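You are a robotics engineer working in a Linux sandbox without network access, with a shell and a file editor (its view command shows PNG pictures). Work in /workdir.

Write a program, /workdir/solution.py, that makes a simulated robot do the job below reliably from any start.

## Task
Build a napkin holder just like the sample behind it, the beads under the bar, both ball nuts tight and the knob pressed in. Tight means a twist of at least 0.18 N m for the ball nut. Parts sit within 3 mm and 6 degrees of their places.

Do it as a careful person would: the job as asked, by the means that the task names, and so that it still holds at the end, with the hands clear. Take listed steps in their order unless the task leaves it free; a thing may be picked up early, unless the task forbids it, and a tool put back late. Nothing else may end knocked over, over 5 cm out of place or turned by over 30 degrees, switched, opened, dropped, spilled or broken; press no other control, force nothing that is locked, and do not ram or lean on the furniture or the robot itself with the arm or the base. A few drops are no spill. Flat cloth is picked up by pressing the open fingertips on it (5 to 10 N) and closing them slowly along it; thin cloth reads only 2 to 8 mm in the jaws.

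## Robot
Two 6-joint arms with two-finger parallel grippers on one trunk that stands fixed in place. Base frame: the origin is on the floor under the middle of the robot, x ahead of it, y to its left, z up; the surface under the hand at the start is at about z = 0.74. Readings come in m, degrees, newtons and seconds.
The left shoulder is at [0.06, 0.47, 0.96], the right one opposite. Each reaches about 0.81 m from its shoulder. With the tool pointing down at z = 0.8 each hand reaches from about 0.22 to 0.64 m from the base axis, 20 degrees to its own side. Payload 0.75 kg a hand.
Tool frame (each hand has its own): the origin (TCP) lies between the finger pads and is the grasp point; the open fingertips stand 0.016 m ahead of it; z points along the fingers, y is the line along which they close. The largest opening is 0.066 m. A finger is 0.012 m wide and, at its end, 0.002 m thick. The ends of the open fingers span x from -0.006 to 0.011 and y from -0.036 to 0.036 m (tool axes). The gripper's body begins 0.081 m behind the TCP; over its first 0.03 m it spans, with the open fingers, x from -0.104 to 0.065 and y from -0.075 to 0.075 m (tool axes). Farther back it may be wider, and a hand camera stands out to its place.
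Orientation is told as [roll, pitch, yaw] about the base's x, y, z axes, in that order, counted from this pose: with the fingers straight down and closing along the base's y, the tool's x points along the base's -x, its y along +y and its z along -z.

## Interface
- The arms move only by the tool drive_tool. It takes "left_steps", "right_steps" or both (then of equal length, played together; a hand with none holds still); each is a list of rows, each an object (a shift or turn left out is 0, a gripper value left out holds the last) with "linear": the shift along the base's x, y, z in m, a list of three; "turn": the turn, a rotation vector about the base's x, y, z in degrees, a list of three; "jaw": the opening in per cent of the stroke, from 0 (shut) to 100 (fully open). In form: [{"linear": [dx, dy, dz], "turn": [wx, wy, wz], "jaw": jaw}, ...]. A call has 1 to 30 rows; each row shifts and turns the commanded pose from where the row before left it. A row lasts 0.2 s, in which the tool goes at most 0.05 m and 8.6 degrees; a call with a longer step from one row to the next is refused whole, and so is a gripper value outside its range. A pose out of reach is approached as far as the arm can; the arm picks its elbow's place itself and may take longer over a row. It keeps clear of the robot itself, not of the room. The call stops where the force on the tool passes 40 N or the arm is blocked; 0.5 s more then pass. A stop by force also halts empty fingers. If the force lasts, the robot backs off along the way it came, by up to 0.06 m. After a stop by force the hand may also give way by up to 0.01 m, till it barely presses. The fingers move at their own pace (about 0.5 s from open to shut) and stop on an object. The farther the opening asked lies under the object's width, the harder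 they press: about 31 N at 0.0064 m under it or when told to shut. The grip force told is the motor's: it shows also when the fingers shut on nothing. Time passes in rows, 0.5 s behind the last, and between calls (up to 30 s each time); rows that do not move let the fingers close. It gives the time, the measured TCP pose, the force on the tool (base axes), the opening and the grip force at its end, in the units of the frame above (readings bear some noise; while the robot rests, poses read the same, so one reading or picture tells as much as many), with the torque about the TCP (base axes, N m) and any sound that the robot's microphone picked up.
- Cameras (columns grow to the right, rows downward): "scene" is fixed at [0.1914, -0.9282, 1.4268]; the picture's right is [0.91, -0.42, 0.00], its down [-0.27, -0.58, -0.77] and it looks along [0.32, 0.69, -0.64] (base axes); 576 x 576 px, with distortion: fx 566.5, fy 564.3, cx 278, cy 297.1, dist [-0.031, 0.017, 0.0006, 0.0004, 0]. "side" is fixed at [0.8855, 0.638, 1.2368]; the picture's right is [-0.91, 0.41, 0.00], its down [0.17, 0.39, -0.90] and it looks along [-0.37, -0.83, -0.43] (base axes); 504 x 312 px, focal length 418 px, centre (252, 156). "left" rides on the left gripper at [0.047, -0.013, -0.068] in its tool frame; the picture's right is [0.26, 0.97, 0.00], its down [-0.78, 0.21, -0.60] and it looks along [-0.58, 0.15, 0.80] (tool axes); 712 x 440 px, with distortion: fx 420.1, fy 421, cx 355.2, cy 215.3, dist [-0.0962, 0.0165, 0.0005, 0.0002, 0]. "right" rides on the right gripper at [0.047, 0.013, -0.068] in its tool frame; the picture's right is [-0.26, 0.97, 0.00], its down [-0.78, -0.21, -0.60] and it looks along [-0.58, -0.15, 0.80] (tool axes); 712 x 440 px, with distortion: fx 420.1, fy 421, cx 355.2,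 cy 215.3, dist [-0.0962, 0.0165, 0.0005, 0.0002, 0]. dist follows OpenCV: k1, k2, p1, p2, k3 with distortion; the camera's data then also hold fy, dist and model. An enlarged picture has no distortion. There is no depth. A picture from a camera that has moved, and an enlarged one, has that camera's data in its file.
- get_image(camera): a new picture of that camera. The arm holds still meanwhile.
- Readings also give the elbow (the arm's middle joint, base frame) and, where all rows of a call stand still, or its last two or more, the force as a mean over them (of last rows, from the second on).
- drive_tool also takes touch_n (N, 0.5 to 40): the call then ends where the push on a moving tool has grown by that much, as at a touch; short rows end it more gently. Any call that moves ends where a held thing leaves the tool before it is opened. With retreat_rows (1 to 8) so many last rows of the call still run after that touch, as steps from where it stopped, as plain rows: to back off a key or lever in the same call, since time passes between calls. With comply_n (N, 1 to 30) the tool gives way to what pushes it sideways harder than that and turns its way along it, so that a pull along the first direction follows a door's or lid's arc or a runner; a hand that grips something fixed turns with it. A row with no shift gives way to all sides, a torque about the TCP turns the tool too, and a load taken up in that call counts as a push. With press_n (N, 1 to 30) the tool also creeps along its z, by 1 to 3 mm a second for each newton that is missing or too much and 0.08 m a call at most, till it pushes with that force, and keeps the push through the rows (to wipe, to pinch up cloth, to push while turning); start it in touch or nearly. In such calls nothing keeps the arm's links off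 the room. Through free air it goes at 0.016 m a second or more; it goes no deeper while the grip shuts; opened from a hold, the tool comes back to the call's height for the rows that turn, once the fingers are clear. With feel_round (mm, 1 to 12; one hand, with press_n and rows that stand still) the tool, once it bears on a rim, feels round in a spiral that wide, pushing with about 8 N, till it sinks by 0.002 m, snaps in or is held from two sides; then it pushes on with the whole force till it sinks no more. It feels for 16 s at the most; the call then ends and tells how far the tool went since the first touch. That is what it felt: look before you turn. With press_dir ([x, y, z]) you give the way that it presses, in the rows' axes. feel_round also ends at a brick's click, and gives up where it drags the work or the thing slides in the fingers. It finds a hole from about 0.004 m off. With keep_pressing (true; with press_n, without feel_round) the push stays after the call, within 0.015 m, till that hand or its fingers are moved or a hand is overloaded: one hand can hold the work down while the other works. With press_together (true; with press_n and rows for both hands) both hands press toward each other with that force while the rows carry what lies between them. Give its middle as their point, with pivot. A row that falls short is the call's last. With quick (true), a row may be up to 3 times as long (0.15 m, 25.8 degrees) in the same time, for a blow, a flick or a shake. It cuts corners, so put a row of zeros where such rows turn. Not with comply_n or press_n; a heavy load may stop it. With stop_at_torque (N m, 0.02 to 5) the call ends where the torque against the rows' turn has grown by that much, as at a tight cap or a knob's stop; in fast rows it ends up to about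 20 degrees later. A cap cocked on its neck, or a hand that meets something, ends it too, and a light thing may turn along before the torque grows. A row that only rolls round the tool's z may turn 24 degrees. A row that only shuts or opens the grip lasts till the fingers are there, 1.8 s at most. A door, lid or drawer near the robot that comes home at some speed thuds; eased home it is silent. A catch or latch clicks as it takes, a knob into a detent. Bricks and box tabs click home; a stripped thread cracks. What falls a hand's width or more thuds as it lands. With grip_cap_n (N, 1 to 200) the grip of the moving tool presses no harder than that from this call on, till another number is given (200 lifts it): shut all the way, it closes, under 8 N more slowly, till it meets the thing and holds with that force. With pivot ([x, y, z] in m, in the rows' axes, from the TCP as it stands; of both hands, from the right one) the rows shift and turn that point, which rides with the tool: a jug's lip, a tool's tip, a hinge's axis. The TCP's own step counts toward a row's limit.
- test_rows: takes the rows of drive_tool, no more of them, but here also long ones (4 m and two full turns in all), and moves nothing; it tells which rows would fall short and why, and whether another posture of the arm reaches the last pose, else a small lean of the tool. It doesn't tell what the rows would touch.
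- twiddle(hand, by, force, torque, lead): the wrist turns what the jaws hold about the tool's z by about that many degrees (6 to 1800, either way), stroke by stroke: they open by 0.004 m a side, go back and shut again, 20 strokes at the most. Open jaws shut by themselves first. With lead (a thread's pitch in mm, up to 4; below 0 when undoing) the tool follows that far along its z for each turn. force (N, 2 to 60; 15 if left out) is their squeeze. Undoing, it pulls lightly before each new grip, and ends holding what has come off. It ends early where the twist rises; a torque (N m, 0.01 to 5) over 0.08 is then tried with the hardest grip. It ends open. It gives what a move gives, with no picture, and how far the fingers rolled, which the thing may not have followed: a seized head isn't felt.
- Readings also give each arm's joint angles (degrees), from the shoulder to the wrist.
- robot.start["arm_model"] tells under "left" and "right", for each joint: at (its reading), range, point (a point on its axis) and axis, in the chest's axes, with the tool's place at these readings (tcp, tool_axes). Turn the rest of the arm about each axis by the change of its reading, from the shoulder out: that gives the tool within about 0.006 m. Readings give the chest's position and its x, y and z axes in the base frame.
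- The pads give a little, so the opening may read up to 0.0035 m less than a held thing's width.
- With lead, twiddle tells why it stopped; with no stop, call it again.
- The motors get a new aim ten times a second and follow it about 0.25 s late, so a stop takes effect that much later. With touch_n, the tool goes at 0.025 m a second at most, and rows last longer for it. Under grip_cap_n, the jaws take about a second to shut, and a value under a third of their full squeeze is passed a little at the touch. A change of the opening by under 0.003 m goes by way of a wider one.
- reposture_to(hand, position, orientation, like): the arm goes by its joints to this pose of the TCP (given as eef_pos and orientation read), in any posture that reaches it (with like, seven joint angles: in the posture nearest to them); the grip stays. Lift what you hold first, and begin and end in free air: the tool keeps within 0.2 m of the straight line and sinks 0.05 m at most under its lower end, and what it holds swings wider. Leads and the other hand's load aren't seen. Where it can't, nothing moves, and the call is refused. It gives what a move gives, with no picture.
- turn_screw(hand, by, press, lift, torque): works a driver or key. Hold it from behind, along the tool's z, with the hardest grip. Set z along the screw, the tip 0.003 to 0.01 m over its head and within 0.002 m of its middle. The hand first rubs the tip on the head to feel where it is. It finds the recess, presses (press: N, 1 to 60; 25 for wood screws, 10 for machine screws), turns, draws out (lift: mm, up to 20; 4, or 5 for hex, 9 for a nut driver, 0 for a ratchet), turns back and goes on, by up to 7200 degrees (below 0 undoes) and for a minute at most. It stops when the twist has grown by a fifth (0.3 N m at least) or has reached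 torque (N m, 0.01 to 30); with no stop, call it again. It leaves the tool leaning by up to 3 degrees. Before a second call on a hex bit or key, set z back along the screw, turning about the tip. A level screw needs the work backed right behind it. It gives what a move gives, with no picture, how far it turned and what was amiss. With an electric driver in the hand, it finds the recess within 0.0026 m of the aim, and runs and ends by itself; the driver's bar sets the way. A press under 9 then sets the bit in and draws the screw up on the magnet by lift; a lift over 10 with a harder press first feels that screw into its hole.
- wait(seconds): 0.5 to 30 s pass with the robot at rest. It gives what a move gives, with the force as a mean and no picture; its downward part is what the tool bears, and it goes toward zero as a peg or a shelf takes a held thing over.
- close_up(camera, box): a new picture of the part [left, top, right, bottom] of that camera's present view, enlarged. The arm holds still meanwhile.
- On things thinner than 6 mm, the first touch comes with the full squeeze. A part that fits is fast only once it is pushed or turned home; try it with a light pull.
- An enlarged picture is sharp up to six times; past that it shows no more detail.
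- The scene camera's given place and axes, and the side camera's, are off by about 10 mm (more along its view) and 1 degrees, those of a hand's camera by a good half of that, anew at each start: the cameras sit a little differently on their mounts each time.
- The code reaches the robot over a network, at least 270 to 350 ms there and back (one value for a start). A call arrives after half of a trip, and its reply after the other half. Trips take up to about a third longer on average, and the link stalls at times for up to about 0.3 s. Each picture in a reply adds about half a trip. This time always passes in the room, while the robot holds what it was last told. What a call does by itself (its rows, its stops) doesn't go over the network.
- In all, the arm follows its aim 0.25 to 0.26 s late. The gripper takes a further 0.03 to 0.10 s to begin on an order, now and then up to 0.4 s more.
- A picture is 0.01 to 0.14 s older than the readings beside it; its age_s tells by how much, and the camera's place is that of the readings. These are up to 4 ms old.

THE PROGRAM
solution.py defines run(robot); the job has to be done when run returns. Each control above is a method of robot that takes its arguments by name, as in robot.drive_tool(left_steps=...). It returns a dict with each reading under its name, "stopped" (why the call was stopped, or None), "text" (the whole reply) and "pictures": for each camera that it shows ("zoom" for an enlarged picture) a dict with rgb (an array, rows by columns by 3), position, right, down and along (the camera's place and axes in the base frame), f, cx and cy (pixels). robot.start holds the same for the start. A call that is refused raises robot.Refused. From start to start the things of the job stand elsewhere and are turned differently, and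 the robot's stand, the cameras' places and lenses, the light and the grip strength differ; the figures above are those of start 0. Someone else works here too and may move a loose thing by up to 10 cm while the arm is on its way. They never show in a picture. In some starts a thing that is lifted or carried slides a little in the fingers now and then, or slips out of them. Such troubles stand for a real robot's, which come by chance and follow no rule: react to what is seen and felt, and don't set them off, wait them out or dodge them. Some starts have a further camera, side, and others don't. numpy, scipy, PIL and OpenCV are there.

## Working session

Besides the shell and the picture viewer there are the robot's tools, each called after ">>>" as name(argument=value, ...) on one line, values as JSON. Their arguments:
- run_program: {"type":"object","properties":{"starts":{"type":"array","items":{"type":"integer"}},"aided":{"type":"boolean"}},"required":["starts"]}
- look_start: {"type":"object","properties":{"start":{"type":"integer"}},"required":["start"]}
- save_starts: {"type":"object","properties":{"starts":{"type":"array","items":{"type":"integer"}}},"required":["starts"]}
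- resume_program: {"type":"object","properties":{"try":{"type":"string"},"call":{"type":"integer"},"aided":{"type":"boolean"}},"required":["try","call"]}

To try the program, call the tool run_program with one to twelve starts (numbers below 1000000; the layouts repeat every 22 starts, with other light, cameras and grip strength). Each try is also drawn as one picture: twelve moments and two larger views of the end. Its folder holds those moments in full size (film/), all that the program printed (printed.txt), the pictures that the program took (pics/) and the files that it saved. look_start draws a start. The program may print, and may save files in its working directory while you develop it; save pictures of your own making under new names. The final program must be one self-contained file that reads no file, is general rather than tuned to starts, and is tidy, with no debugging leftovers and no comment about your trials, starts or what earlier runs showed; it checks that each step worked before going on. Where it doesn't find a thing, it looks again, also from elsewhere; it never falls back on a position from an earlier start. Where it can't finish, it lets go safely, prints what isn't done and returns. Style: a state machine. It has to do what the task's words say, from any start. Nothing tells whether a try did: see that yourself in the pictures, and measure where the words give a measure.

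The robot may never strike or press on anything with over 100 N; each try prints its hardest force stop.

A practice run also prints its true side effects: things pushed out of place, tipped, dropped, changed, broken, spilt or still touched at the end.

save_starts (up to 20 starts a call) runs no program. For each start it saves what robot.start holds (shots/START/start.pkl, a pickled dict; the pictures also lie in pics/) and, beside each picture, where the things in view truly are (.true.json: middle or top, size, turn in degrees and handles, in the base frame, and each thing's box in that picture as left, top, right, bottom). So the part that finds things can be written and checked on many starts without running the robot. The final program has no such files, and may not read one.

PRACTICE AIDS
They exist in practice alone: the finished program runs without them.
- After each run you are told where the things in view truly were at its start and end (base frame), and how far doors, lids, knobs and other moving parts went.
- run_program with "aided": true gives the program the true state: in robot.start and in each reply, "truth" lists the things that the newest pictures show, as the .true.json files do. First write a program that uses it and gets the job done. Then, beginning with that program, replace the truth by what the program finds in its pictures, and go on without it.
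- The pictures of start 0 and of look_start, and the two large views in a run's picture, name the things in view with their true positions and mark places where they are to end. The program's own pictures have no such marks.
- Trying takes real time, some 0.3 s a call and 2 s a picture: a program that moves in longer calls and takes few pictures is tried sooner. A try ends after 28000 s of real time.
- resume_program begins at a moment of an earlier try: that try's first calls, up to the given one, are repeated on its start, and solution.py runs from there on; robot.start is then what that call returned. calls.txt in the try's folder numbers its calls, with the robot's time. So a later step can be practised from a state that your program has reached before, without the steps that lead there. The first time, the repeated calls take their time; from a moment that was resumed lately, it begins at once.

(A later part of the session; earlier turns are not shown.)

>>> run_program(starts=[0,2,3,4,5,7,8,9,10,12,14,15])

```text
start 0: the program ran to its end; ended at 2340 s after 1174 calls; force stops 0; side effects: none; picture: runs/026_start0/film.png
truly, at the start (base frame, m): holder base middle [0.503, -0.184, 0.796], turned 0.0 degrees; teal bead middle [0.406, 0.175, 0.762], turned -89.0 degrees; teal bead middle [0.407, 0.119, 0.762], turned -89.0 degrees; teal weight bar middle [0.623, -0.475, 0.762], turned -13.0 degrees; name plate middle [0.623, 0.095, 0.774], turned -89.0 degrees; dark spindle middle [0.551, 0.178, 0.786], turned -89.0 degrees; dark spindle middle [0.554, 0.01, 0.786], turned -89.0 degrees; dark spindle middle [0.482, 0.12, 0.786], turned -89.0 degrees; dark spindle middle [0.483, 0.064, 0.786], turned -89.0 degrees; pale spindle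 middle [0.552, 0.122, 0.786], turned -89.0 degrees; pale spindle middle [0.553, 0.066, 0.786], turned -89.0 degrees; pale spindle middle [0.481, 0.176, 0.786], turned -89.0 degrees; pale spindle middle [0.484, 0.008, 0.786], turned -89.0 degrees; top rail middle [0.32, -0.289, 0.746], turned 76.0 degrees; top rail middle [0.451, -0.606, 0.76], turned -104.0 degrees; brass collar middle [0.392, -0.061, 0.744], turned 93.0 degrees
truly, at the end (base frame, m): holder base middle [0.41, -0.172, 0.796], turned -20.0 degrees; teal bead middle [0.335, -0.145, 0.766], turned 133.0 degrees; teal bead middle [0.485, -0.199, 0.766], turned -78.0 degrees; teal weight bar middle [0.409, -0.172, 0.778], turned -20.0 degrees; name plate middle [0.387, -0.238, 0.778], turned 160.0 degrees; dark spindle middle [0.355, -0.088, 0.79], turned -97.0 degrees; dark spindle middle [0.315, -0.201, 0.79], turned -174.0 degrees; dark spindle middle [0.505, -0.142, 0.79], turned 176.0 degrees; dark spindle middle [0.465, -0.255, 0.79], turned -5.0 degrees; pale spindle middle [0.496, -0.17, 0.79], turned -118.0 degrees; pale spindle middle [0.345, -0.115, 0.79], turned -95.0 degrees; pale spindle middle [0.474, -0.228, 0.79], turned -56.0 degrees; pale spindle middle [0.324, -0.173, 0.79], turned -127.0 degrees; top rail middle [0.335, -0.144, 0.826], turned 71.0 degrees; top rail middle [0.485, -0.199, 0.826], turned 71.0 degrees; brass collar middle [0.485, -0.199, 0.836], turned 98.0 degrees
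the bar cannot be put there as it is held
the left hand ran into something
a rail is not where it was
the fingers did not close on the rail
a rail is not where it was
the ball nut does not come tight

start 2: the program ran to its end; ended at 509 s after 283 calls; force stops 0; side effects: none; picture: runs/026_start2/film.png
truly, at the start (base frame, m): holder base middle [0.468, -0.145, 0.796], turned 71.0 degrees; teal bead middle [0.371, 0.196, 0.762], turned -86.0 degrees; teal bead middle [0.392, 0.13, 0.762], turned -69.0 degrees; teal weight bar middle [0.635, -0.401, 0.762], turned 29.0 degrees; name plate middle [0.59, 0.126, 0.774], turned -86.0 degrees; dark spindle middle [0.515, 0.206, 0.786], turned -86.0 degrees; dark spindle middle [0.526, 0.038, 0.786], turned -86.0 degrees; dark spindle middle [0.449, 0.145, 0.786], turned -86.0 degrees; dark spindle middle [0.453, 0.089, 0.786], turned -86.0 degrees; pale spindle middle [0.519, 0.15, 0.786], turned -86.0 degrees; pale spindle middle [0.522, 0.094, 0.786], turned -86.0 degrees; pale spindle middle [0.445, 0.201, 0.786], turned -86.0 degrees; pale spindle middle [0.456, 0.034, 0.786], turned -86.0 degrees; top rail middle [0.375, -0.605, 0.746], turned -163.0 degrees; top rail middle [0.457, -0.404, 0.762], turned -89.0 degrees; brass collar middle [0.607, 0.008, 0.76], turned 141.0 degrees
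truly, at the end (base frame, m): holder base middle [0.468, -0.145, 0.796], turned 71.0 degrees; teal bead middle [0.371, 0.196, 0.762], turned -86.0 degrees; teal bead middle [0.392, 0.13, 0.762], turned -69.0 degrees; teal weight bar middle [0.635, -0.401, 0.762], turned 29.0 degrees; name plate middle [0.59, 0.126, 0.774], turned -86.0 degrees; dark spindle middle [0.515, 0.206, 0.786], turned -86.0 degrees; dark spindle middle [0.526, 0.038, 0.786], turned -86.0 degrees; dark spindle middle [0.449, 0.145, 0.786], turned -86.0 degrees; dark spindle middle [0.453, 0.089, 0.786], turned -86.0 degrees; pale spindle middle [0.519, 0.15, 0.786], turned -86.0 degrees; pale spindle middle [0.522, 0.094, 0.786], turned -86.0 degrees; pale spindle middle [0.445, 0.201, 0.786], turned -86.0 degrees; pale spindle middle [0.456, 0.034, 0.786], turned -86.0 degrees; top rail middle [0.375, -0.605, 0.746], turned -163.0 degrees; top rail middle [0.457, -0.404, 0.762], turned -89.0 degrees; brass collar middle [0.607, 0.008, 0.76], turned 141.0 degrees
the sample's spindles cannot be made out
the sample's spindles cannot be made out
the sample's spindles cannot be made out
the sample's spindles cannot be made out
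the sample's spindles cannot be made out
the sample's spindles cannot be made out
the sample's spindles cannot be made out
the sample's spindles cannot be made out
the sample's spindles cannot be made out
Not done: the whole holder

start 3: the program ran to its end; ended at 295 s after 213 calls; force stops 0; side effects: none; picture: runs/026_start3/film.png
truly, at the start (base frame, m): holder base middle [0.495, -0.128, 0.796], turned 0.0 degrees; teal bead middle [0.425, 0.211, 0.762], turned 100.0 degrees; teal bead middle [0.411, 0.139, 0.762], turned -91.0 degrees; teal weight bar middle [0.584, -0.45, 0.762], turned -98.0 degrees; name plate middle [0.625, 0.106, 0.774], turned -91.0 degrees; dark spindle middle [0.557, 0.192, 0.786], turned -91.0 degrees; dark spindle middle [0.553, 0.024, 0.786], turned -91.0 degrees; dark spindle middle [0.486, 0.137, 0.786], turned -91.0 degrees; dark spindle middle [0.484, 0.081, 0.786], turned -91.0 degrees; pale spindle middle [0.555, 0.136, 0.786], turned -91.0 degrees; pale spindle middle [0.554, 0.08, 0.786], turned -91.0 degrees; pale spindle middle [0.487, 0.193, 0.786], turned -91.0 degrees; pale spindle middle [0.483, 0.025, 0.786], turned -91.0 degrees; top rail middle [0.431, -0.357, 0.762], turned 82.0 degrees; top rail middle [0.325, -0.382, 0.746], turned 82.0 degrees; brass collar middle [0.552, -0.016, 0.748], turned -180.0 degrees
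truly, at the end (base frame, m): holder base middle [0.495, -0.128, 0.796], turned 0.0 degrees; teal bead middle [0.425, 0.211, 0.762], turned 100.0 degrees; teal bead middle [0.411, 0.139, 0.762], turned -91.0 degrees; teal weight bar middle [0.584, -0.45, 0.762], turned -98.0 degrees; name plate middle [0.625, 0.106, 0.774], turned -91.0 degrees; dark spindle middle [0.557, 0.192, 0.786], turned -91.0 degrees; dark spindle middle [0.553, 0.024, 0.786], turned -91.0 degrees; dark spindle middle [0.486, 0.137, 0.786], turned -91.0 degrees; dark spindle middle [0.484, 0.081, 0.786], turned -91.0 degrees; pale spindle middle [0.555, 0.136, 0.786], turned -91.0 degrees; pale spindle middle [0.554, 0.08, 0.786], turned -91.0 degrees; pale spindle middle [0.487, 0.193, 0.786], turned -91.0 degrees; pale spindle middle [0.483, 0.025, 0.786], turned -91.0 degrees; top rail middle [0.431, -0.357, 0.762], turned 82.0 degrees; top rail middle [0.325, -0.382, 0.746], turned 82.0 degrees; brass collar middle [0.552, -0.016, 0.748], turned -180.0 degrees
the base is not where it was
the base is not where it was
the base is not where it was
the base is not where it was
the base is not where it was
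the base is not where it was
the base is not where it was
the base is not where it was
the base is not where it was
Not done: bead, bead, bar, dark spindle, pale spindle, pale spindle, dark spindle, dark spindle, pale spindle, pale spindle, dark spindle, name plate, rail, rail, collar, collar, ball nut, ball nut, knob

start 4: the program ran to its end; ended at 1519 s after 770 calls; force stops 0; side effects: none; picture: runs/026_start4/film.png
truly, at the start (base frame, m): holder base middle [0.402, -0.208, 0.796], turned -70.0 degrees; teal bead middle [0.341, 0.209, 0.762], turned 22.0 degrees; teal bead middle [0.34, 0.133, 0.762], turned -90.0 degrees; teal weight bar middle [0.572, -0.477, 0.762], turned -92.0 degrees; name plate middle [0.555, 0.105, 0.774], turned -90.0 degrees; dark spindle middle [0.485, 0.189, 0.786], turned -90.0 degrees; dark spindle middle [0.485, 0.021, 0.786], turned -90.0 degrees; dark spindle middle [0.415, 0.133, 0.786], turned -90.0 degrees; dark spindle middle [0.415, 0.077, 0.786], turned -90.0 degrees; pale spindle middle [0.485, 0.133, 0.786], turned -90.0 degrees; pale spindle middle [0.485, 0.077, 0.786], turned -90.0 degrees; pale spindle middle [0.415, 0.189, 0.786], turned -90.0 degrees; pale spindle middle [0.415, 0.021, 0.786], turned -90.0 degrees; top rail middle [0.465, -0.423, 0.762], turned 120.0 degrees; top rail middle [0.349, -0.636, 0.746], turned -31.0 degrees; brass collar middle [0.255, 0.191, 0.748], turned 43.0 degrees
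truly, at the end (base frame, m): holder base middle [0.389, -0.221, 0.796], turned -82.0 degrees; teal bead middle [0.378, -0.142, 0.766], turned -121.0 degrees; teal bead middle [0.401, -0.301, 0.766], turned -16.0 degrees; teal weight bar middle [0.389, -0.222, 0.778], turned -82.0 degrees; name plate middle [0.32, -0.231, 0.778], turned 98.0 degrees; dark spindle middle [0.318, -0.151, 0.79], turned -172.0 degrees; dark spindle middle [0.342, -0.309, 0.79], turned -58.0 degrees; dark spindle middle [0.437, -0.133, 0.79], turned 144.0 degrees; dark spindle middle [0.46, -0.291, 0.79], turned -6.0 degrees; pale spindle middle [0.347, -0.146, 0.79], turned 158.0 degrees; pale spindle middle [0.431, -0.295, 0.79], turned -7.0 degrees; pale spindle middle [0.408, -0.137, 0.79], turned -36.0 degrees; pale spindle middle [0.37, -0.305, 0.79], turned -155.0 degrees; top rail middle [0.401, -0.3, 0.826], turned -171.0 degrees; top rail middle [0.377, -0.142, 0.826], turned 8.0 degrees; brass collar middle [0.401, -0.3, 0.836], turned -58.0 degrees
the right hand ran into something
a collar is not where it was
a collar is not where it was
a collar is not where it was

start 5: the program ran to its end; ended at 2053 s after 1054 calls; force stops 0; side effects: none; picture: runs/026_start5/film.png
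truly, at the start (base frame, m): holder base middle [0.5, -0.107, 0.796], turned -74.0 degrees; teal bead middle [0.365, 0.233, 0.762], turned -85.0 degrees; teal bead middle [0.37, 0.177, 0.762], turned -85.0 degrees; teal weight bar middle [0.675, -0.38, 0.746], turned 89.0 degrees; name plate middle [0.587, 0.169, 0.774], turned -85.0 degrees; dark spindle middle [0.509, 0.246, 0.786], turned -85.0 degrees; dark spindle middle [0.524, 0.079, 0.786], turned -85.0 degrees; dark spindle middle [0.445, 0.184, 0.786], turned -85.0 degrees; dark spindle middle [0.45, 0.128, 0.786], turned -85.0 degrees; pale spindle middle [0.514, 0.191, 0.786], turned -85.0 degrees; pale spindle middle [0.519, 0.135, 0.786], turned -85.0 degrees; pale spindle middle [0.44, 0.24, 0.786], turned -85.0 degrees; pale spindle middle [0.455, 0.073, 0.786], turned -85.0 degrees; top rail middle [0.512, -0.323, 0.762], turned 174.0 degrees; top rail middle [0.475, -0.53, 0.746], turned 5.0 degrees; brass collar middle [0.363, -0.149, 0.744], turned 115.0 degrees
truly, at the end (base frame, m): holder base middle [0.462, -0.117, 0.796], turned -55.0 degrees; teal bead middle [0.509, -0.182, 0.766], turned -163.0 degrees; teal bead middle [0.417, -0.052, 0.766], turned -160.0 degrees; teal weight bar middle [0.462, -0.117, 0.778], turned 125.0 degrees; name plate middle [0.405, -0.158, 0.778], turned -55.0 degrees; dark spindle middle [0.465, -0.017, 0.79], turned -131.0 degrees; dark spindle middle [0.367, -0.087, 0.79], turned -77.0 degrees; dark spindle middle [0.557, -0.148, 0.79], turned -128.0 degrees; dark spindle middle [0.46, -0.217, 0.79], turned -36.0 degrees; pale spindle middle [0.391, -0.07, 0.79], turned -90.0 degrees; pale spindle middle [0.534, -0.165, 0.79], turned -160.0 degrees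; pale spindle middle [0.442, -0.034, 0.79], turned -141.0 degrees; pale spindle middle [0.484, -0.2, 0.79], turned -100.0 degrees; top rail middle [0.416, -0.053, 0.826], turned -144.0 degrees; top rail middle [0.508, -0.183, 0.826], turned 35.0 degrees; brass collar middle [0.417, -0.052, 0.836], turned 121.0 degrees
a collar is not where it was
a collar is not where it was
the base is not where it was
the base is not where it was
the rail does not go over the spindles
the rail does not go over the spindles
a collar is not where it was
a collar is not where it was
Not done: collar, ball nut, ball nut, knob

start 7: the program ran to its end; ended at 687 s after 356 calls; force stops 0; side effects: none; picture: runs/026_start7/film.png
truly, at the start (base frame, m): holder base middle [0.39, -0.135, 0.796], turned -156.0 degrees; teal bead middle [0.351, 0.183, 0.762], turned -76.0 degrees; teal bead middle [0.344, 0.148, 0.762], turned -87.0 degrees; teal weight bar middle [0.581, -0.421, 0.762], turned -98.0 degrees; name plate middle [0.561, 0.13, 0.774], turned -87.0 degrees; dark spindle middle [0.486, 0.211, 0.786], turned -87.0 degrees; dark spindle middle [0.495, 0.043, 0.786], turned -87.0 degrees; dark spindle middle [0.419, 0.151, 0.786], turned -87.0 degrees; dark spindle middle [0.422, 0.095, 0.786], turned -87.0 degrees; pale spindle middle [0.489, 0.155, 0.786], turned -87.0 degrees; pale spindle middle [0.492, 0.099, 0.786], turned -87.0 degrees; pale spindle middle [0.417, 0.207, 0.786], turned -87.0 degrees; pale spindle middle [0.425, 0.039, 0.786], turned -87.0 degrees; top rail middle [0.639, -0.497, 0.746], turned 80.0 degrees; top rail middle [0.413, -0.551, 0.746], turned -11.0 degrees; brass collar middle [0.305, 0.085, 0.76], turned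 96.0 degrees
truly, at the end (base frame, m): holder base middle [0.39, -0.135, 0.796], turned -156.0 degrees; teal bead middle [0.351, 0.183, 0.762], turned -76.0 degrees; teal bead middle [0.344, 0.148, 0.762], turned -87.0 degrees; teal weight bar middle [0.581, -0.421, 0.762], turned -98.0 degrees; name plate middle [0.561, 0.13, 0.774], turned -87.0 degrees; dark spindle middle [0.486, 0.211, 0.786], turned -87.0 degrees; dark spindle middle [0.495, 0.043, 0.786], turned -87.0 degrees; dark spindle middle [0.419, 0.151, 0.786], turned -87.0 degrees; dark spindle middle [0.422, 0.095, 0.786], turned -87.0 degrees; pale spindle middle [0.489, 0.155, 0.786], turned -87.0 degrees; pale spindle middle [0.492, 0.099, 0.786], turned -87.0 degrees; pale spindle middle [0.417, 0.207, 0.786], turned -87.0 degrees; pale spindle middle [0.425, 0.039, 0.786], turned -87.0 degrees; top rail middle [0.639, -0.497, 0.746], turned 80.0 degrees; top rail middle [0.413, -0.551, 0.746], turned -11.0 degrees; brass collar middle [0.305, 0.085, 0.76], turned 96.0 degrees
the sample's spindles cannot be made out
the sample's spindles cannot be made out
the sample's spindles cannot be made out
the sample's spindles cannot be made out
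the sample's spindles cannot be made out
the sample's spindles cannot be made out
the sample's spindles cannot be made out
the sample's spindles cannot be made out
the sample's spindles cannot be made out
Not done: the whole holder

start 8: the program ran to its end; ended at 483 s after 285 calls; force stops 0; side effects: none; picture: runs/026_start8/film.png
truly, at the start (base frame, m): holder base middle [0.554, 0.019, 0.796], turned -89.0 degrees; teal bead middle [0.43, 0.345, 0.762], turned -86.0 degrees; teal bead middle [0.439, 0.275, 0.762], turned 15.0 degrees; teal weight bar middle [0.637, -0.254, 0.762], turned -78.0 degrees; name plate middle [0.65, 0.277, 0.774], turned -86.0 degrees; dark spindle middle [0.574, 0.356, 0.786], turned -86.0 degrees; dark spindle middle [0.586, 0.188, 0.786], turned -86.0 degrees; dark spindle middle [0.508, 0.295, 0.786], turned -86.0 degrees; dark spindle middle [0.512, 0.239, 0.786], turned -86.0 degrees; pale spindle middle [0.578, 0.3, 0.786], turned -86.0 degrees; pale spindle middle [0.582, 0.244, 0.786], turned -86.0 degrees; pale spindle middle [0.504, 0.351, 0.786], turned -86.0 degrees; pale spindle middle [0.517, 0.183, 0.786], turned -86.0 degrees; top rail middle [0.711, -0.242, 0.746], turned 88.0 degrees; top rail middle [0.539, -0.275, 0.762], turned 7.0 degrees; brass collar middle [0.699, 0.371, 0.744], turned 21.0 degrees
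truly, at the end (base frame, m): holder base middle [0.554, 0.019, 0.796], turned -89.0 degrees; teal bead middle [0.43, 0.345, 0.762], turned -86.0 degrees; teal bead middle [0.439, 0.275, 0.762], turned 15.0 degrees; teal weight bar middle [0.637, -0.254, 0.762], turned -78.0 degrees; name plate middle [0.65, 0.277, 0.774], turned -86.0 degrees; dark spindle middle [0.574, 0.356, 0.786], turned -86.0 degrees; dark spindle middle [0.586, 0.188, 0.786], turned -86.0 degrees; dark spindle middle [0.508, 0.295, 0.786], turned -86.0 degrees; dark spindle middle [0.512, 0.239, 0.786], turned -86.0 degrees; pale spindle middle [0.578, 0.3, 0.786], turned -86.0 degrees; pale spindle middle [0.582, 0.244, 0.786], turned -86.0 degrees; pale spindle middle [0.504, 0.351, 0.786], turned -86.0 degrees; pale spindle middle [0.517, 0.183, 0.786], turned -86.0 degrees; top rail middle [0.711, -0.242, 0.746], turned 88.0 degrees; top rail middle [0.539, -0.275, 0.762], turned 7.0 degrees; brass collar middle [0.699, 0.371, 0.744], turned 21.0 degrees
the sample's spindles cannot be made out
the sample's spindles cannot be made out
the sample's spindles cannot be made out
the sample's spindles cannot be made out
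the sample's spindles cannot be made out
the sample's spindles cannot be made out
the sample's spindles cannot be made out
the sample's spindles cannot be made out
the sample's spindles cannot be made out
Not done: the whole holder

start 9: the program ran to its end; ended at 486 s after 277 calls; force stops 0; side effects: none; picture: runs/026_start9/film.png
truly, at the start (base frame, m): holder base middle [0.545, -0.062, 0.796], turned 175.0 degrees; teal bead middle [0.37, 0.256, 0.762], turned -92.0 degrees; teal bead middle [0.368, 0.2, 0.762], turned -92.0 degrees; teal weight bar middle [0.618, -0.401, 0.762], turned 100.0 degrees; name plate middle [0.581, 0.163, 0.774], turned -92.0 degrees; dark spindle middle [0.515, 0.25, 0.786], turned -92.0 degrees; dark spindle middle [0.508, 0.082, 0.786], turned -92.0 degrees; dark spindle middle [0.443, 0.197, 0.786], turned -92.0 degrees; dark spindle middle [0.44, 0.141, 0.786], turned -92.0 degrees; pale spindle middle [0.513, 0.194, 0.786], turned -92.0 degrees; pale spindle middle [0.51, 0.138, 0.786], turned -92.0 degrees; pale spindle middle [0.445, 0.253, 0.786], turned -92.0 degrees; pale spindle middle [0.438, 0.085, 0.786], turned -92.0 degrees; top rail middle [0.538, -0.513, 0.762], turned 109.0 degrees; top rail middle [0.541, -0.25, 0.758], turned -87.0 degrees; brass collar middle [0.331, 0.002, 0.744], turned 162.0 degrees
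truly, at the end (base frame, m): holder base middle [0.545, -0.062, 0.796], turned 175.0 degrees; teal bead middle [0.37, 0.256, 0.762], turned -92.0 degrees; teal bead middle [0.368, 0.2, 0.762], turned -92.0 degrees; teal weight bar middle [0.618, -0.401, 0.762], turned 100.0 degrees; name plate middle [0.581, 0.163, 0.774], turned -92.0 degrees; dark spindle middle [0.515, 0.25, 0.786], turned -92.0 degrees; dark spindle middle [0.508, 0.082, 0.786], turned -92.0 degrees; dark spindle middle [0.443, 0.197, 0.786], turned -92.0 degrees; dark spindle middle [0.44, 0.141, 0.786], turned -92.0 degrees; pale spindle middle [0.513, 0.194, 0.786], turned -92.0 degrees; pale spindle middle [0.51, 0.138, 0.786], turned -92.0 degrees; pale spindle middle [0.445, 0.253, 0.786], turned -92.0 degrees; pale spindle middle [0.438, 0.085, 0.786], turned -92.0 degrees; top rail middle [0.538, -0.513, 0.762], turned 109.0 degrees; top rail middle [0.541, -0.25, 0.758], turned -87.0 degrees; brass collar middle [0.331, 0.002, 0.744], turned 162.0 degrees
the sample's spindles cannot be made out
the sample's spindles cannot be made out
the sample's spindles cannot be made out
the sample's spindles cannot be made out
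the sample's spindles cannot be made out
the sample's spindles cannot be made out
the sample's spindles cannot be made out
the sample's spindles cannot be made out
the sample's spindles cannot be made out
Not done: the whole holder

start 10: the program ran to its end; ended at 1905 s after 959 calls; force stops 0; side effects: none; picture: runs/026_start10/film.png
truly, at the start (base frame, m): holder base middle [0.401, -0.228, 0.796], turned -163.0 degrees; teal bead middle [0.331, 0.127, 0.762], turned 76.0 degrees; teal bead middle [0.321, 0.066, 0.762], turned -89.0 degrees; teal weight bar middle [0.652, -0.523, 0.759], turned 29.0 degrees; name plate middle [0.536, 0.041, 0.774], turned -89.0 degrees; dark spindle middle [0.465, 0.124, 0.786], turned -89.0 degrees; dark spindle middle [0.467, -0.044, 0.786], turned -89.0 degrees; dark spindle middle [0.396, 0.067, 0.786], turned -89.0 degrees; dark spindle middle [0.396, 0.011, 0.786], turned -89.0 degrees; pale spindle middle [0.466, 0.068, 0.786], turned -89.0 degrees; pale spindle middle [0.466, 0.012, 0.786], turned -89.0 degrees; pale spindle middle [0.395, 0.123, 0.786], turned -89.0 degrees; pale spindle middle [0.397, -0.045, 0.786], turned -89.0 degrees; top rail middle [0.524, -0.527, 0.762], turned -96.0 degrees; top rail middle [0.469, -0.479, 0.762], turned 70.0 degrees; brass collar middle [0.265, 0.118, 0.744], turned -97.0 degrees
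truly, at the end (base frame, m): holder base middle [0.382, -0.217, 0.796], turned 173.0 degrees; teal bead middle [0.303, -0.207, 0.766], turned -40.0 degrees; teal bead middle [0.462, -0.226, 0.766], turned 146.0 degrees; teal weight bar middle [0.382, -0.217, 0.778], turned 173.0 degrees; name plate middle [0.391, -0.148, 0.778], turned 173.0 degrees; dark spindle middle [0.468, -0.168, 0.79], turned 159.0 degrees; dark spindle middle [0.455, -0.286, 0.79], turned -111.0 degrees; dark spindle middle [0.31, -0.149, 0.79], turned 159.0 degrees; dark spindle middle [0.296, -0.268, 0.79], turned 165.0 degrees; pale spindle middle [0.458, -0.258, 0.79], turned 129.0 degrees; pale spindle middle [0.306, -0.177, 0.79], turned 158.0 degrees; pale spindle middle [0.465, -0.196, 0.79], turned 159.0 degrees; pale spindle middle [0.299, -0.238, 0.79], turned 127.0 degrees; top rail middle [0.303, -0.208, 0.826], turned 83.0 degrees; top rail middle [0.461, -0.227, 0.826], turned 83.0 degrees; brass collar middle [0.302, -0.208, 0.836], turned -169.0 degrees
a knob is not where it was
a bead is not where it was
the rail does not go over the spindles

start 12: the program ran to its end; ended at 487 s after 283 calls; force stops 0; side effects: none; picture: runs/026_start12/film.png
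truly, at the start (base frame, m): holder base middle [0.459, -0.047, 0.796], turned 80.0 degrees; teal bead middle [0.47, 0.294, 0.762], turned -92.0 degrees; teal bead middle [0.469, 0.238, 0.762], turned -92.0 degrees; teal weight bar middle [0.709, -0.337, 0.76], turned -9.0 degrees; name plate middle [0.683, 0.203, 0.774], turned -92.0 degrees; dark spindle middle [0.615, 0.289, 0.786], turned -92.0 degrees; dark spindle middle [0.61, 0.121, 0.786], turned -92.0 degrees; dark spindle middle [0.544, 0.236, 0.786], turned -92.0 degrees; dark spindle middle [0.542, 0.18, 0.786], turned -92.0 degrees; pale spindle middle [0.613, 0.233, 0.786], turned -92.0 degrees; pale spindle middle [0.612, 0.177, 0.786], turned -92.0 degrees; pale spindle middle [0.545, 0.292, 0.786], turned -92.0 degrees; pale spindle middle [0.54, 0.124, 0.786], turned -92.0 degrees; top rail middle [0.562, -0.468, 0.761], turned 91.0 degrees; top rail middle [0.498, -0.395, 0.762], turned 79.0 degrees; brass collar middle [0.599, 0.358, 0.744], turned -73.0 degrees
truly, at the end (base frame, m): holder base middle [0.459, -0.047, 0.796], turned 80.0 degrees; teal bead middle [0.47, 0.294, 0.762], turned -92.0 degrees; teal bead middle [0.469, 0.238, 0.762], turned -92.0 degrees; teal weight bar middle [0.709, -0.337, 0.76], turned -9.0 degrees; name plate middle [0.683, 0.203, 0.774], turned -92.0 degrees; dark spindle middle [0.615, 0.289, 0.786], turned -92.0 degrees; dark spindle middle [0.61, 0.121, 0.786], turned -92.0 degrees; dark spindle middle [0.544, 0.236, 0.786], turned -92.0 degrees; dark spindle middle [0.542, 0.18, 0.786], turned -92.0 degrees; pale spindle middle [0.613, 0.233, 0.786], turned -92.0 degrees; pale spindle middle [0.612, 0.177, 0.786], turned -92.0 degrees; pale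 spindle middle [0.545, 0.292, 0.786], turned -92.0 degrees; pale spindle middle [0.54, 0.124, 0.786], turned -92.0 degrees; top rail middle [0.562, -0.468, 0.761], turned 91.0 degrees; top rail middle [0.498, -0.395, 0.762], turned 79.0 degrees; brass collar middle [0.599, 0.358, 0.744], turned -73.0 degrees
the sample's spindles cannot be made out
the sample's spindles cannot be made out
the sample's spindles cannot be made out
the sample's spindles cannot be made out
the sample's spindles cannot be made out
the sample's spindles cannot be made out
the sample's spindles cannot be made out
the sample's spindles cannot be made out
the sample's spindles cannot be made out
Not done: the whole holder

start 14: the program ran to its end; ended at 1323 s after 668 calls; force stops 0; side effects: none; picture: runs/026_start14/film.png
truly, at the start (base frame, m): holder base middle [0.436, -0.099, 0.796], turned -82.0 degrees; teal bead middle [0.338, 0.274, 0.762], turned 70.0 degrees; teal bead middle [0.32, 0.186, 0.762], turned 31.0 degrees; teal weight bar middle [0.561, -0.427, 0.762], turned -94.0 degrees; name plate middle [0.536, 0.16, 0.774], turned -94.0 degrees; dark spindle middle [0.473, 0.25, 0.786], turned -94.0 degrees; dark spindle middle [0.46, 0.082, 0.786], turned -94.0 degrees; dark spindle middle [0.399, 0.199, 0.786], turned -94.0 degrees; dark spindle middle [0.395, 0.143, 0.786], turned -94.0 degrees; pale spindle middle [0.469, 0.194, 0.786], turned -94.0 degrees; pale spindle middle [0.464, 0.138, 0.786], turned -94.0 degrees; pale spindle middle [0.403, 0.255, 0.786], turned -94.0 degrees; pale spindle middle [0.39, 0.087, 0.786], turned -94.0 degrees; top rail middle [0.414, -0.255, 0.746], turned -178.0 degrees; top rail middle [0.449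, -0.477, 0.762], turned -77.0 degrees; brass collar middle [0.262, 0.011, 0.744], turned 126.0 degrees
truly, at the end (base frame, m): holder base middle [0.426, -0.114, 0.796], turned -74.0 degrees; teal bead middle [0.448, -0.19, 0.766], turned 88.0 degrees; teal bead middle [0.404, -0.037, 0.766], turned 82.0 degrees; teal weight bar middle [0.426, -0.115, 0.778], turned -74.0 degrees; name plate middle [0.359, -0.133, 0.778], turned -73.0 degrees; dark spindle middle [0.346, -0.054, 0.79], turned -74.0 degrees; dark spindle middle [0.391, -0.208, 0.79], turned -12.0 degrees; dark spindle middle [0.461, -0.02, 0.79], turned -104.0 degrees; dark spindle middle [0.506, -0.173, 0.79], turned -44.0 degrees; pale spindle middle [0.374, -0.046, 0.79], turned -74.0 degrees; pale spindle middle [0.478, -0.181, 0.79], turned -118.0 degrees; pale spindle middle [0.433, -0.028, 0.79], turned -57.0 degrees; pale spindle middle [0.419, -0.199, 0.79], turned -149.0 degrees; top rail middle [0.448, -0.191, 0.826], turned -163.0 degrees; top rail middle [0.404, -0.036, 0.826], turned 17.0 degrees; brass collar middle [0.403, -0.037, 0.836], turned 126.0 degrees
the base is not where it was
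a collar is not where it was
a collar is not where it was
Not done: collar, ball nut, ball nut, knob

start 15: the program ran to its end; ended at 2852 s after 1568 calls; force stops 0; side effects: none; picture: runs/026_start15/film.png
truly, at the start (base frame, m): holder base middle [0.402, -0.067, 0.796], turned -104.0 degrees; teal bead middle [0.359, 0.279, 0.762], turned -90.0 degrees; teal bead middle [0.359, 0.223, 0.762], turned -90.0 degrees; teal weight bar middle [0.525, -0.354, 0.762], turned -92.0 degrees; name plate middle [0.574, 0.195, 0.774], turned -90.0 degrees; dark spindle middle [0.504, 0.279, 0.786], turned -90.0 degrees; dark spindle middle [0.505, 0.111, 0.786], turned -90.0 degrees; dark spindle middle [0.434, 0.223, 0.786], turned -90.0 degrees; dark spindle middle [0.434, 0.167, 0.786], turned -90.0 degrees; pale spindle middle [0.504, 0.223, 0.786], turned -90.0 degrees; pale spindle middle [0.504, 0.167, 0.786], turned -90.0 degrees; pale spindle middle [0.434, 0.279, 0.786], turned -90.0 degrees; pale spindle middle [0.435, 0.111, 0.786], turned -90.0 degrees; top rail middle [0.464, -0.271, 0.762], turned 64.0 degrees; top rail middle [0.564, -0.368, 0.762], turned -93.0 degrees; brass collar middle [0.31, 0.255, 0.748], turned 90.0 degrees
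truly, at the end (base frame, m): holder base middle [0.286, -0.076, 0.795], turned 175.0 degrees; teal weight bar middle [0.287, -0.076, 0.777], turned 175.0 degrees; name plate middle [0.293, -0.007, 0.777], turned 175.0 degrees; dark spindle middle [0.2, -0.128, 0.787], turned -138.0 degrees; dark spindle middle [0.211, -0.009, 0.787], turned 157.0 degrees; dark spindle middle [0.371, -0.024, 0.791], turned -170.0 degrees; dark spindle middle [0.36, -0.143, 0.79], turned 103.0 degrees; pale spindle middle [0.203, -0.1, 0.787], turned -140.0 degrees; pale spindle middle [0.369, -0.053, 0.791], turned 160.0 degrees; pale spindle middle [0.363, -0.115, 0.791], turned 161.0 degrees; pale spindle middle [0.209, -0.038, 0.787], turned -48.0 degrees; top rail middle [0.365, -0.083, 0.826], turned -94.0 degrees; top rail middle [0.205, -0.069, 0.823], turned 85.0 degrees; brass collar middle [0.204, -0.069, 0.833], turned 109.0 degrees; brass collar middle [0.365, -0.084, 0.836], turned 116.0 degrees; brass knob middle [0.32, -0.346, 0.763], turned -92.0 degrees
the base is not where it was
the base is not where it was
the base is not where it was
the base is not where it was
the base is not where it was
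the pale spindle does not go in
the ball nut does not come tight
the ball nut is not in its place
the ball nut does not come tight
the right hand cannot get there
the right hand cannot get there
the right hand cannot get there
the right hand cannot get there
the right hand cannot get there
the right hand cannot get there
the right hand cannot get there
the right hand cannot get there
Not done: ball nut, knob
```

```bash
cd /workdir; for s in 0 2 3 4 5 7 8 9 10 12 14 15; do echo "== $s"; grep "sample \|PATTERN" runs/026_start$s/out.txt | head -4 | cut -c1-150; done
```

```text
== 0
[20] STATE read_sample t=54 cpu=13
[23] sample 0.86/1700 [ 0.53  1.54  0.92 -0.22  0.14  0.14] [1.36 2.88 2.42 1.53 1.56 2.97 2.49 1.55]
[23] PATTERN [0 1 1 0 0 1 1 0] [-0.8   0.71  0.26 -0.63 -0.6   0.8   0.32 -0.62]
== 2
[20] STATE read_sample t=52 cpu=12
[23] sample 0.81/1474 [ 0.28  0.93  0.11  0.08  0.12 -0.15] [1.17 2.04  nan  nan 1.22 2.5  1.8  1.08]
[25] sample 0.82/1517 [-0.15  1.02  0.85  0.15  0.13 -0.07] [1.12 2.02  nan  nan 1.19 2.45 1.91 1.08]
[27] sample 0.82/1466 [ 0.32  0.97  0.72  0.12  0.1  -0.14] [1.39 2.17  nan  nan 1.29 2.59 1.87 0.59]
== 3
[20] STATE read_sample t=51 cpu=10
[23] sample 0.87/1657 [ 0.03 -0.63  0.45  0.02  0.12  0.03] [1.47 3.3  2.83 1.73 1.7  3.02 2.63 1.82]
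[23] PATTERN [0 1 1 0 0 1 1 0] [-0.91  0.91  0.44 -0.65 -0.68  0.63  0.24 -0.56]
== 4
[20] STATE read_sample t=52 cpu=11
[23] sample 0.87/1606 [ 0.49  1.87 -0.05 -0.    0.16  0.05] [ nan 3.02 2.55  nan 1.23 2.91 2.21 1.38]
[25] sample 0.84/1504 [1.43 1.71 0.12 0.02 0.09 0.12] [1.93  nan  nan  nan 1.57 3.15 2.32 1.06]
[27] sample 0.87/1735 [ 1.05  1.79  0.24 -0.05  0.12  0.06] [1.35 3.1  2.6  1.28 1.32 3.   2.29 1.21]
== 5
[20] STATE read_sample t=52 cpu=10
[23] sample 0.81/1514 [ 0.89  0.18 -0.12  0.02  0.24 -0.08] [1.39 2.93 2.5  1.64 1.62 2.66 2.18 1.46]
[23] PATTERN [0 1 1 0 0 1 1 0] [-0.77  0.77  0.34 -0.52 -0.55  0.5   0.02 -0.7 ]
== 7
[20] STATE read_sample t=56 cpu=10
[23] sample 0.83/1408 [0.34 0.39 0.16 0.01 0.14 0.17] [2.11  nan  nan  nan 1.98 3.47 2.37 1.48]
[25] sample 0.80/1507 [ 0.93  0.46  0.23 -0.04  0.07  0.2 ] [2.02  nan  nan  nan 1.98 3.16 2.39 1.59]
[27] sample 0.83/1421 [0.94 0.36 0.55 0.   0.05 0.13] [1.86  nan  nan  nan 1.96 3.55 2.6  1.3 ]
== 8
[20] STATE read_sample t=52 cpu=11
[53] STATE read_sample t=108 cpu=20
[86] STATE read_sample t=163 cpu=29
[119] STATE read_sample t=216 cpu=34
== 9
[20] STATE read_sample t=50 cpu=9
[52] STATE read_sample t=106 cpu=17
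[84] STATE read_sample t=162 cpu=25
[116] STATE read_sample t=215 cpu=31
== 10
[20] STATE read_sample t=51 cpu=9
[23] sample 0.87/1664 [ 1.09 -0.36  0.7  -0.09  0.14 -0.07] [ nan 2.81 2.13 1.15 1.08 2.57 2.06 1.11]
[25] sample 0.84/1476 [1.18 0.44 0.73 0.1  0.16 0.13] [1.29  nan  nan  nan 1.37 2.36 1.94 1.11]
[25] PATTERN [0 1 1 0 0 1 1 0] [-0.45  0.86  0.19 -0.79 -0.62  0.63  0.16 -0.73]
== 12
[20] STATE read_sample t=51 cpu=9
[53] STATE read_sample t=107 cpu=17
[86] STATE read_sample t=163 cpu=25
[119] STATE read_sample t=218 cpu=32
== 14
[20] STATE read_sample t=55 cpu=10
[23] sample 0.87/1550 [1.17 1.07 0.77 0.05 0.29 0.01] [0.72 2.91 1.87 0.93 1.04 2.38 1.81 0.88]
[23] PATTERN [0 1 1 0 0 1 1 0] [-1.09  1.09  0.06 -0.88 -0.78  0.57 -0.01 -0.93]
== 15
[20] STATE read_sample t=55 cpu=9
[23] sample 0.83/1631 [-1.63 -9.21 -1.41 -0.42  0.16 -0.27] [ nan 3.31 2.82 1.22 1.57 2.99 2.53 1.81]
[25] sample 0.81/1554 [-1.63 -8.96 -1.3  -0.13  0.01 -0.25] [1.7   nan  nan  nan 1.98 2.9  2.61 1.82]
[25] PATTERN [0 1 1 0 0 1 1 0] [-0.6   1.05  0.55 -1.05 -0.51  0.66  0.29 -0.47]
```

```bash
cd /workdir; ls; wc -l src/*.py; ls runs | tail -15
```

```text
bak
exp
pics
runs
shots
solution.py
src
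start0
tools
view
   171 src/a_geometry.py
   486 src/b_vision.py
   128 src/c_shapes.py
    73 src/d_calibration.py
   146 src/dev_log.py
   238 src/e_arm.py
   153 src/f_kit.py
   199 src/g_world.py
   121 src/h_finding.py
   267 src/i_eyes.py
   321 src/j_planner.py
   447 src/k_hands.py
   318 src/l_job.py
  3068 total
023_start7
024_start4
024_start7
026_start0
026_start10
026_start12
026_start14
026_start15
026_start2
026_start3
026_start4
026_start5
026_start7
026_start8
026_start9
```

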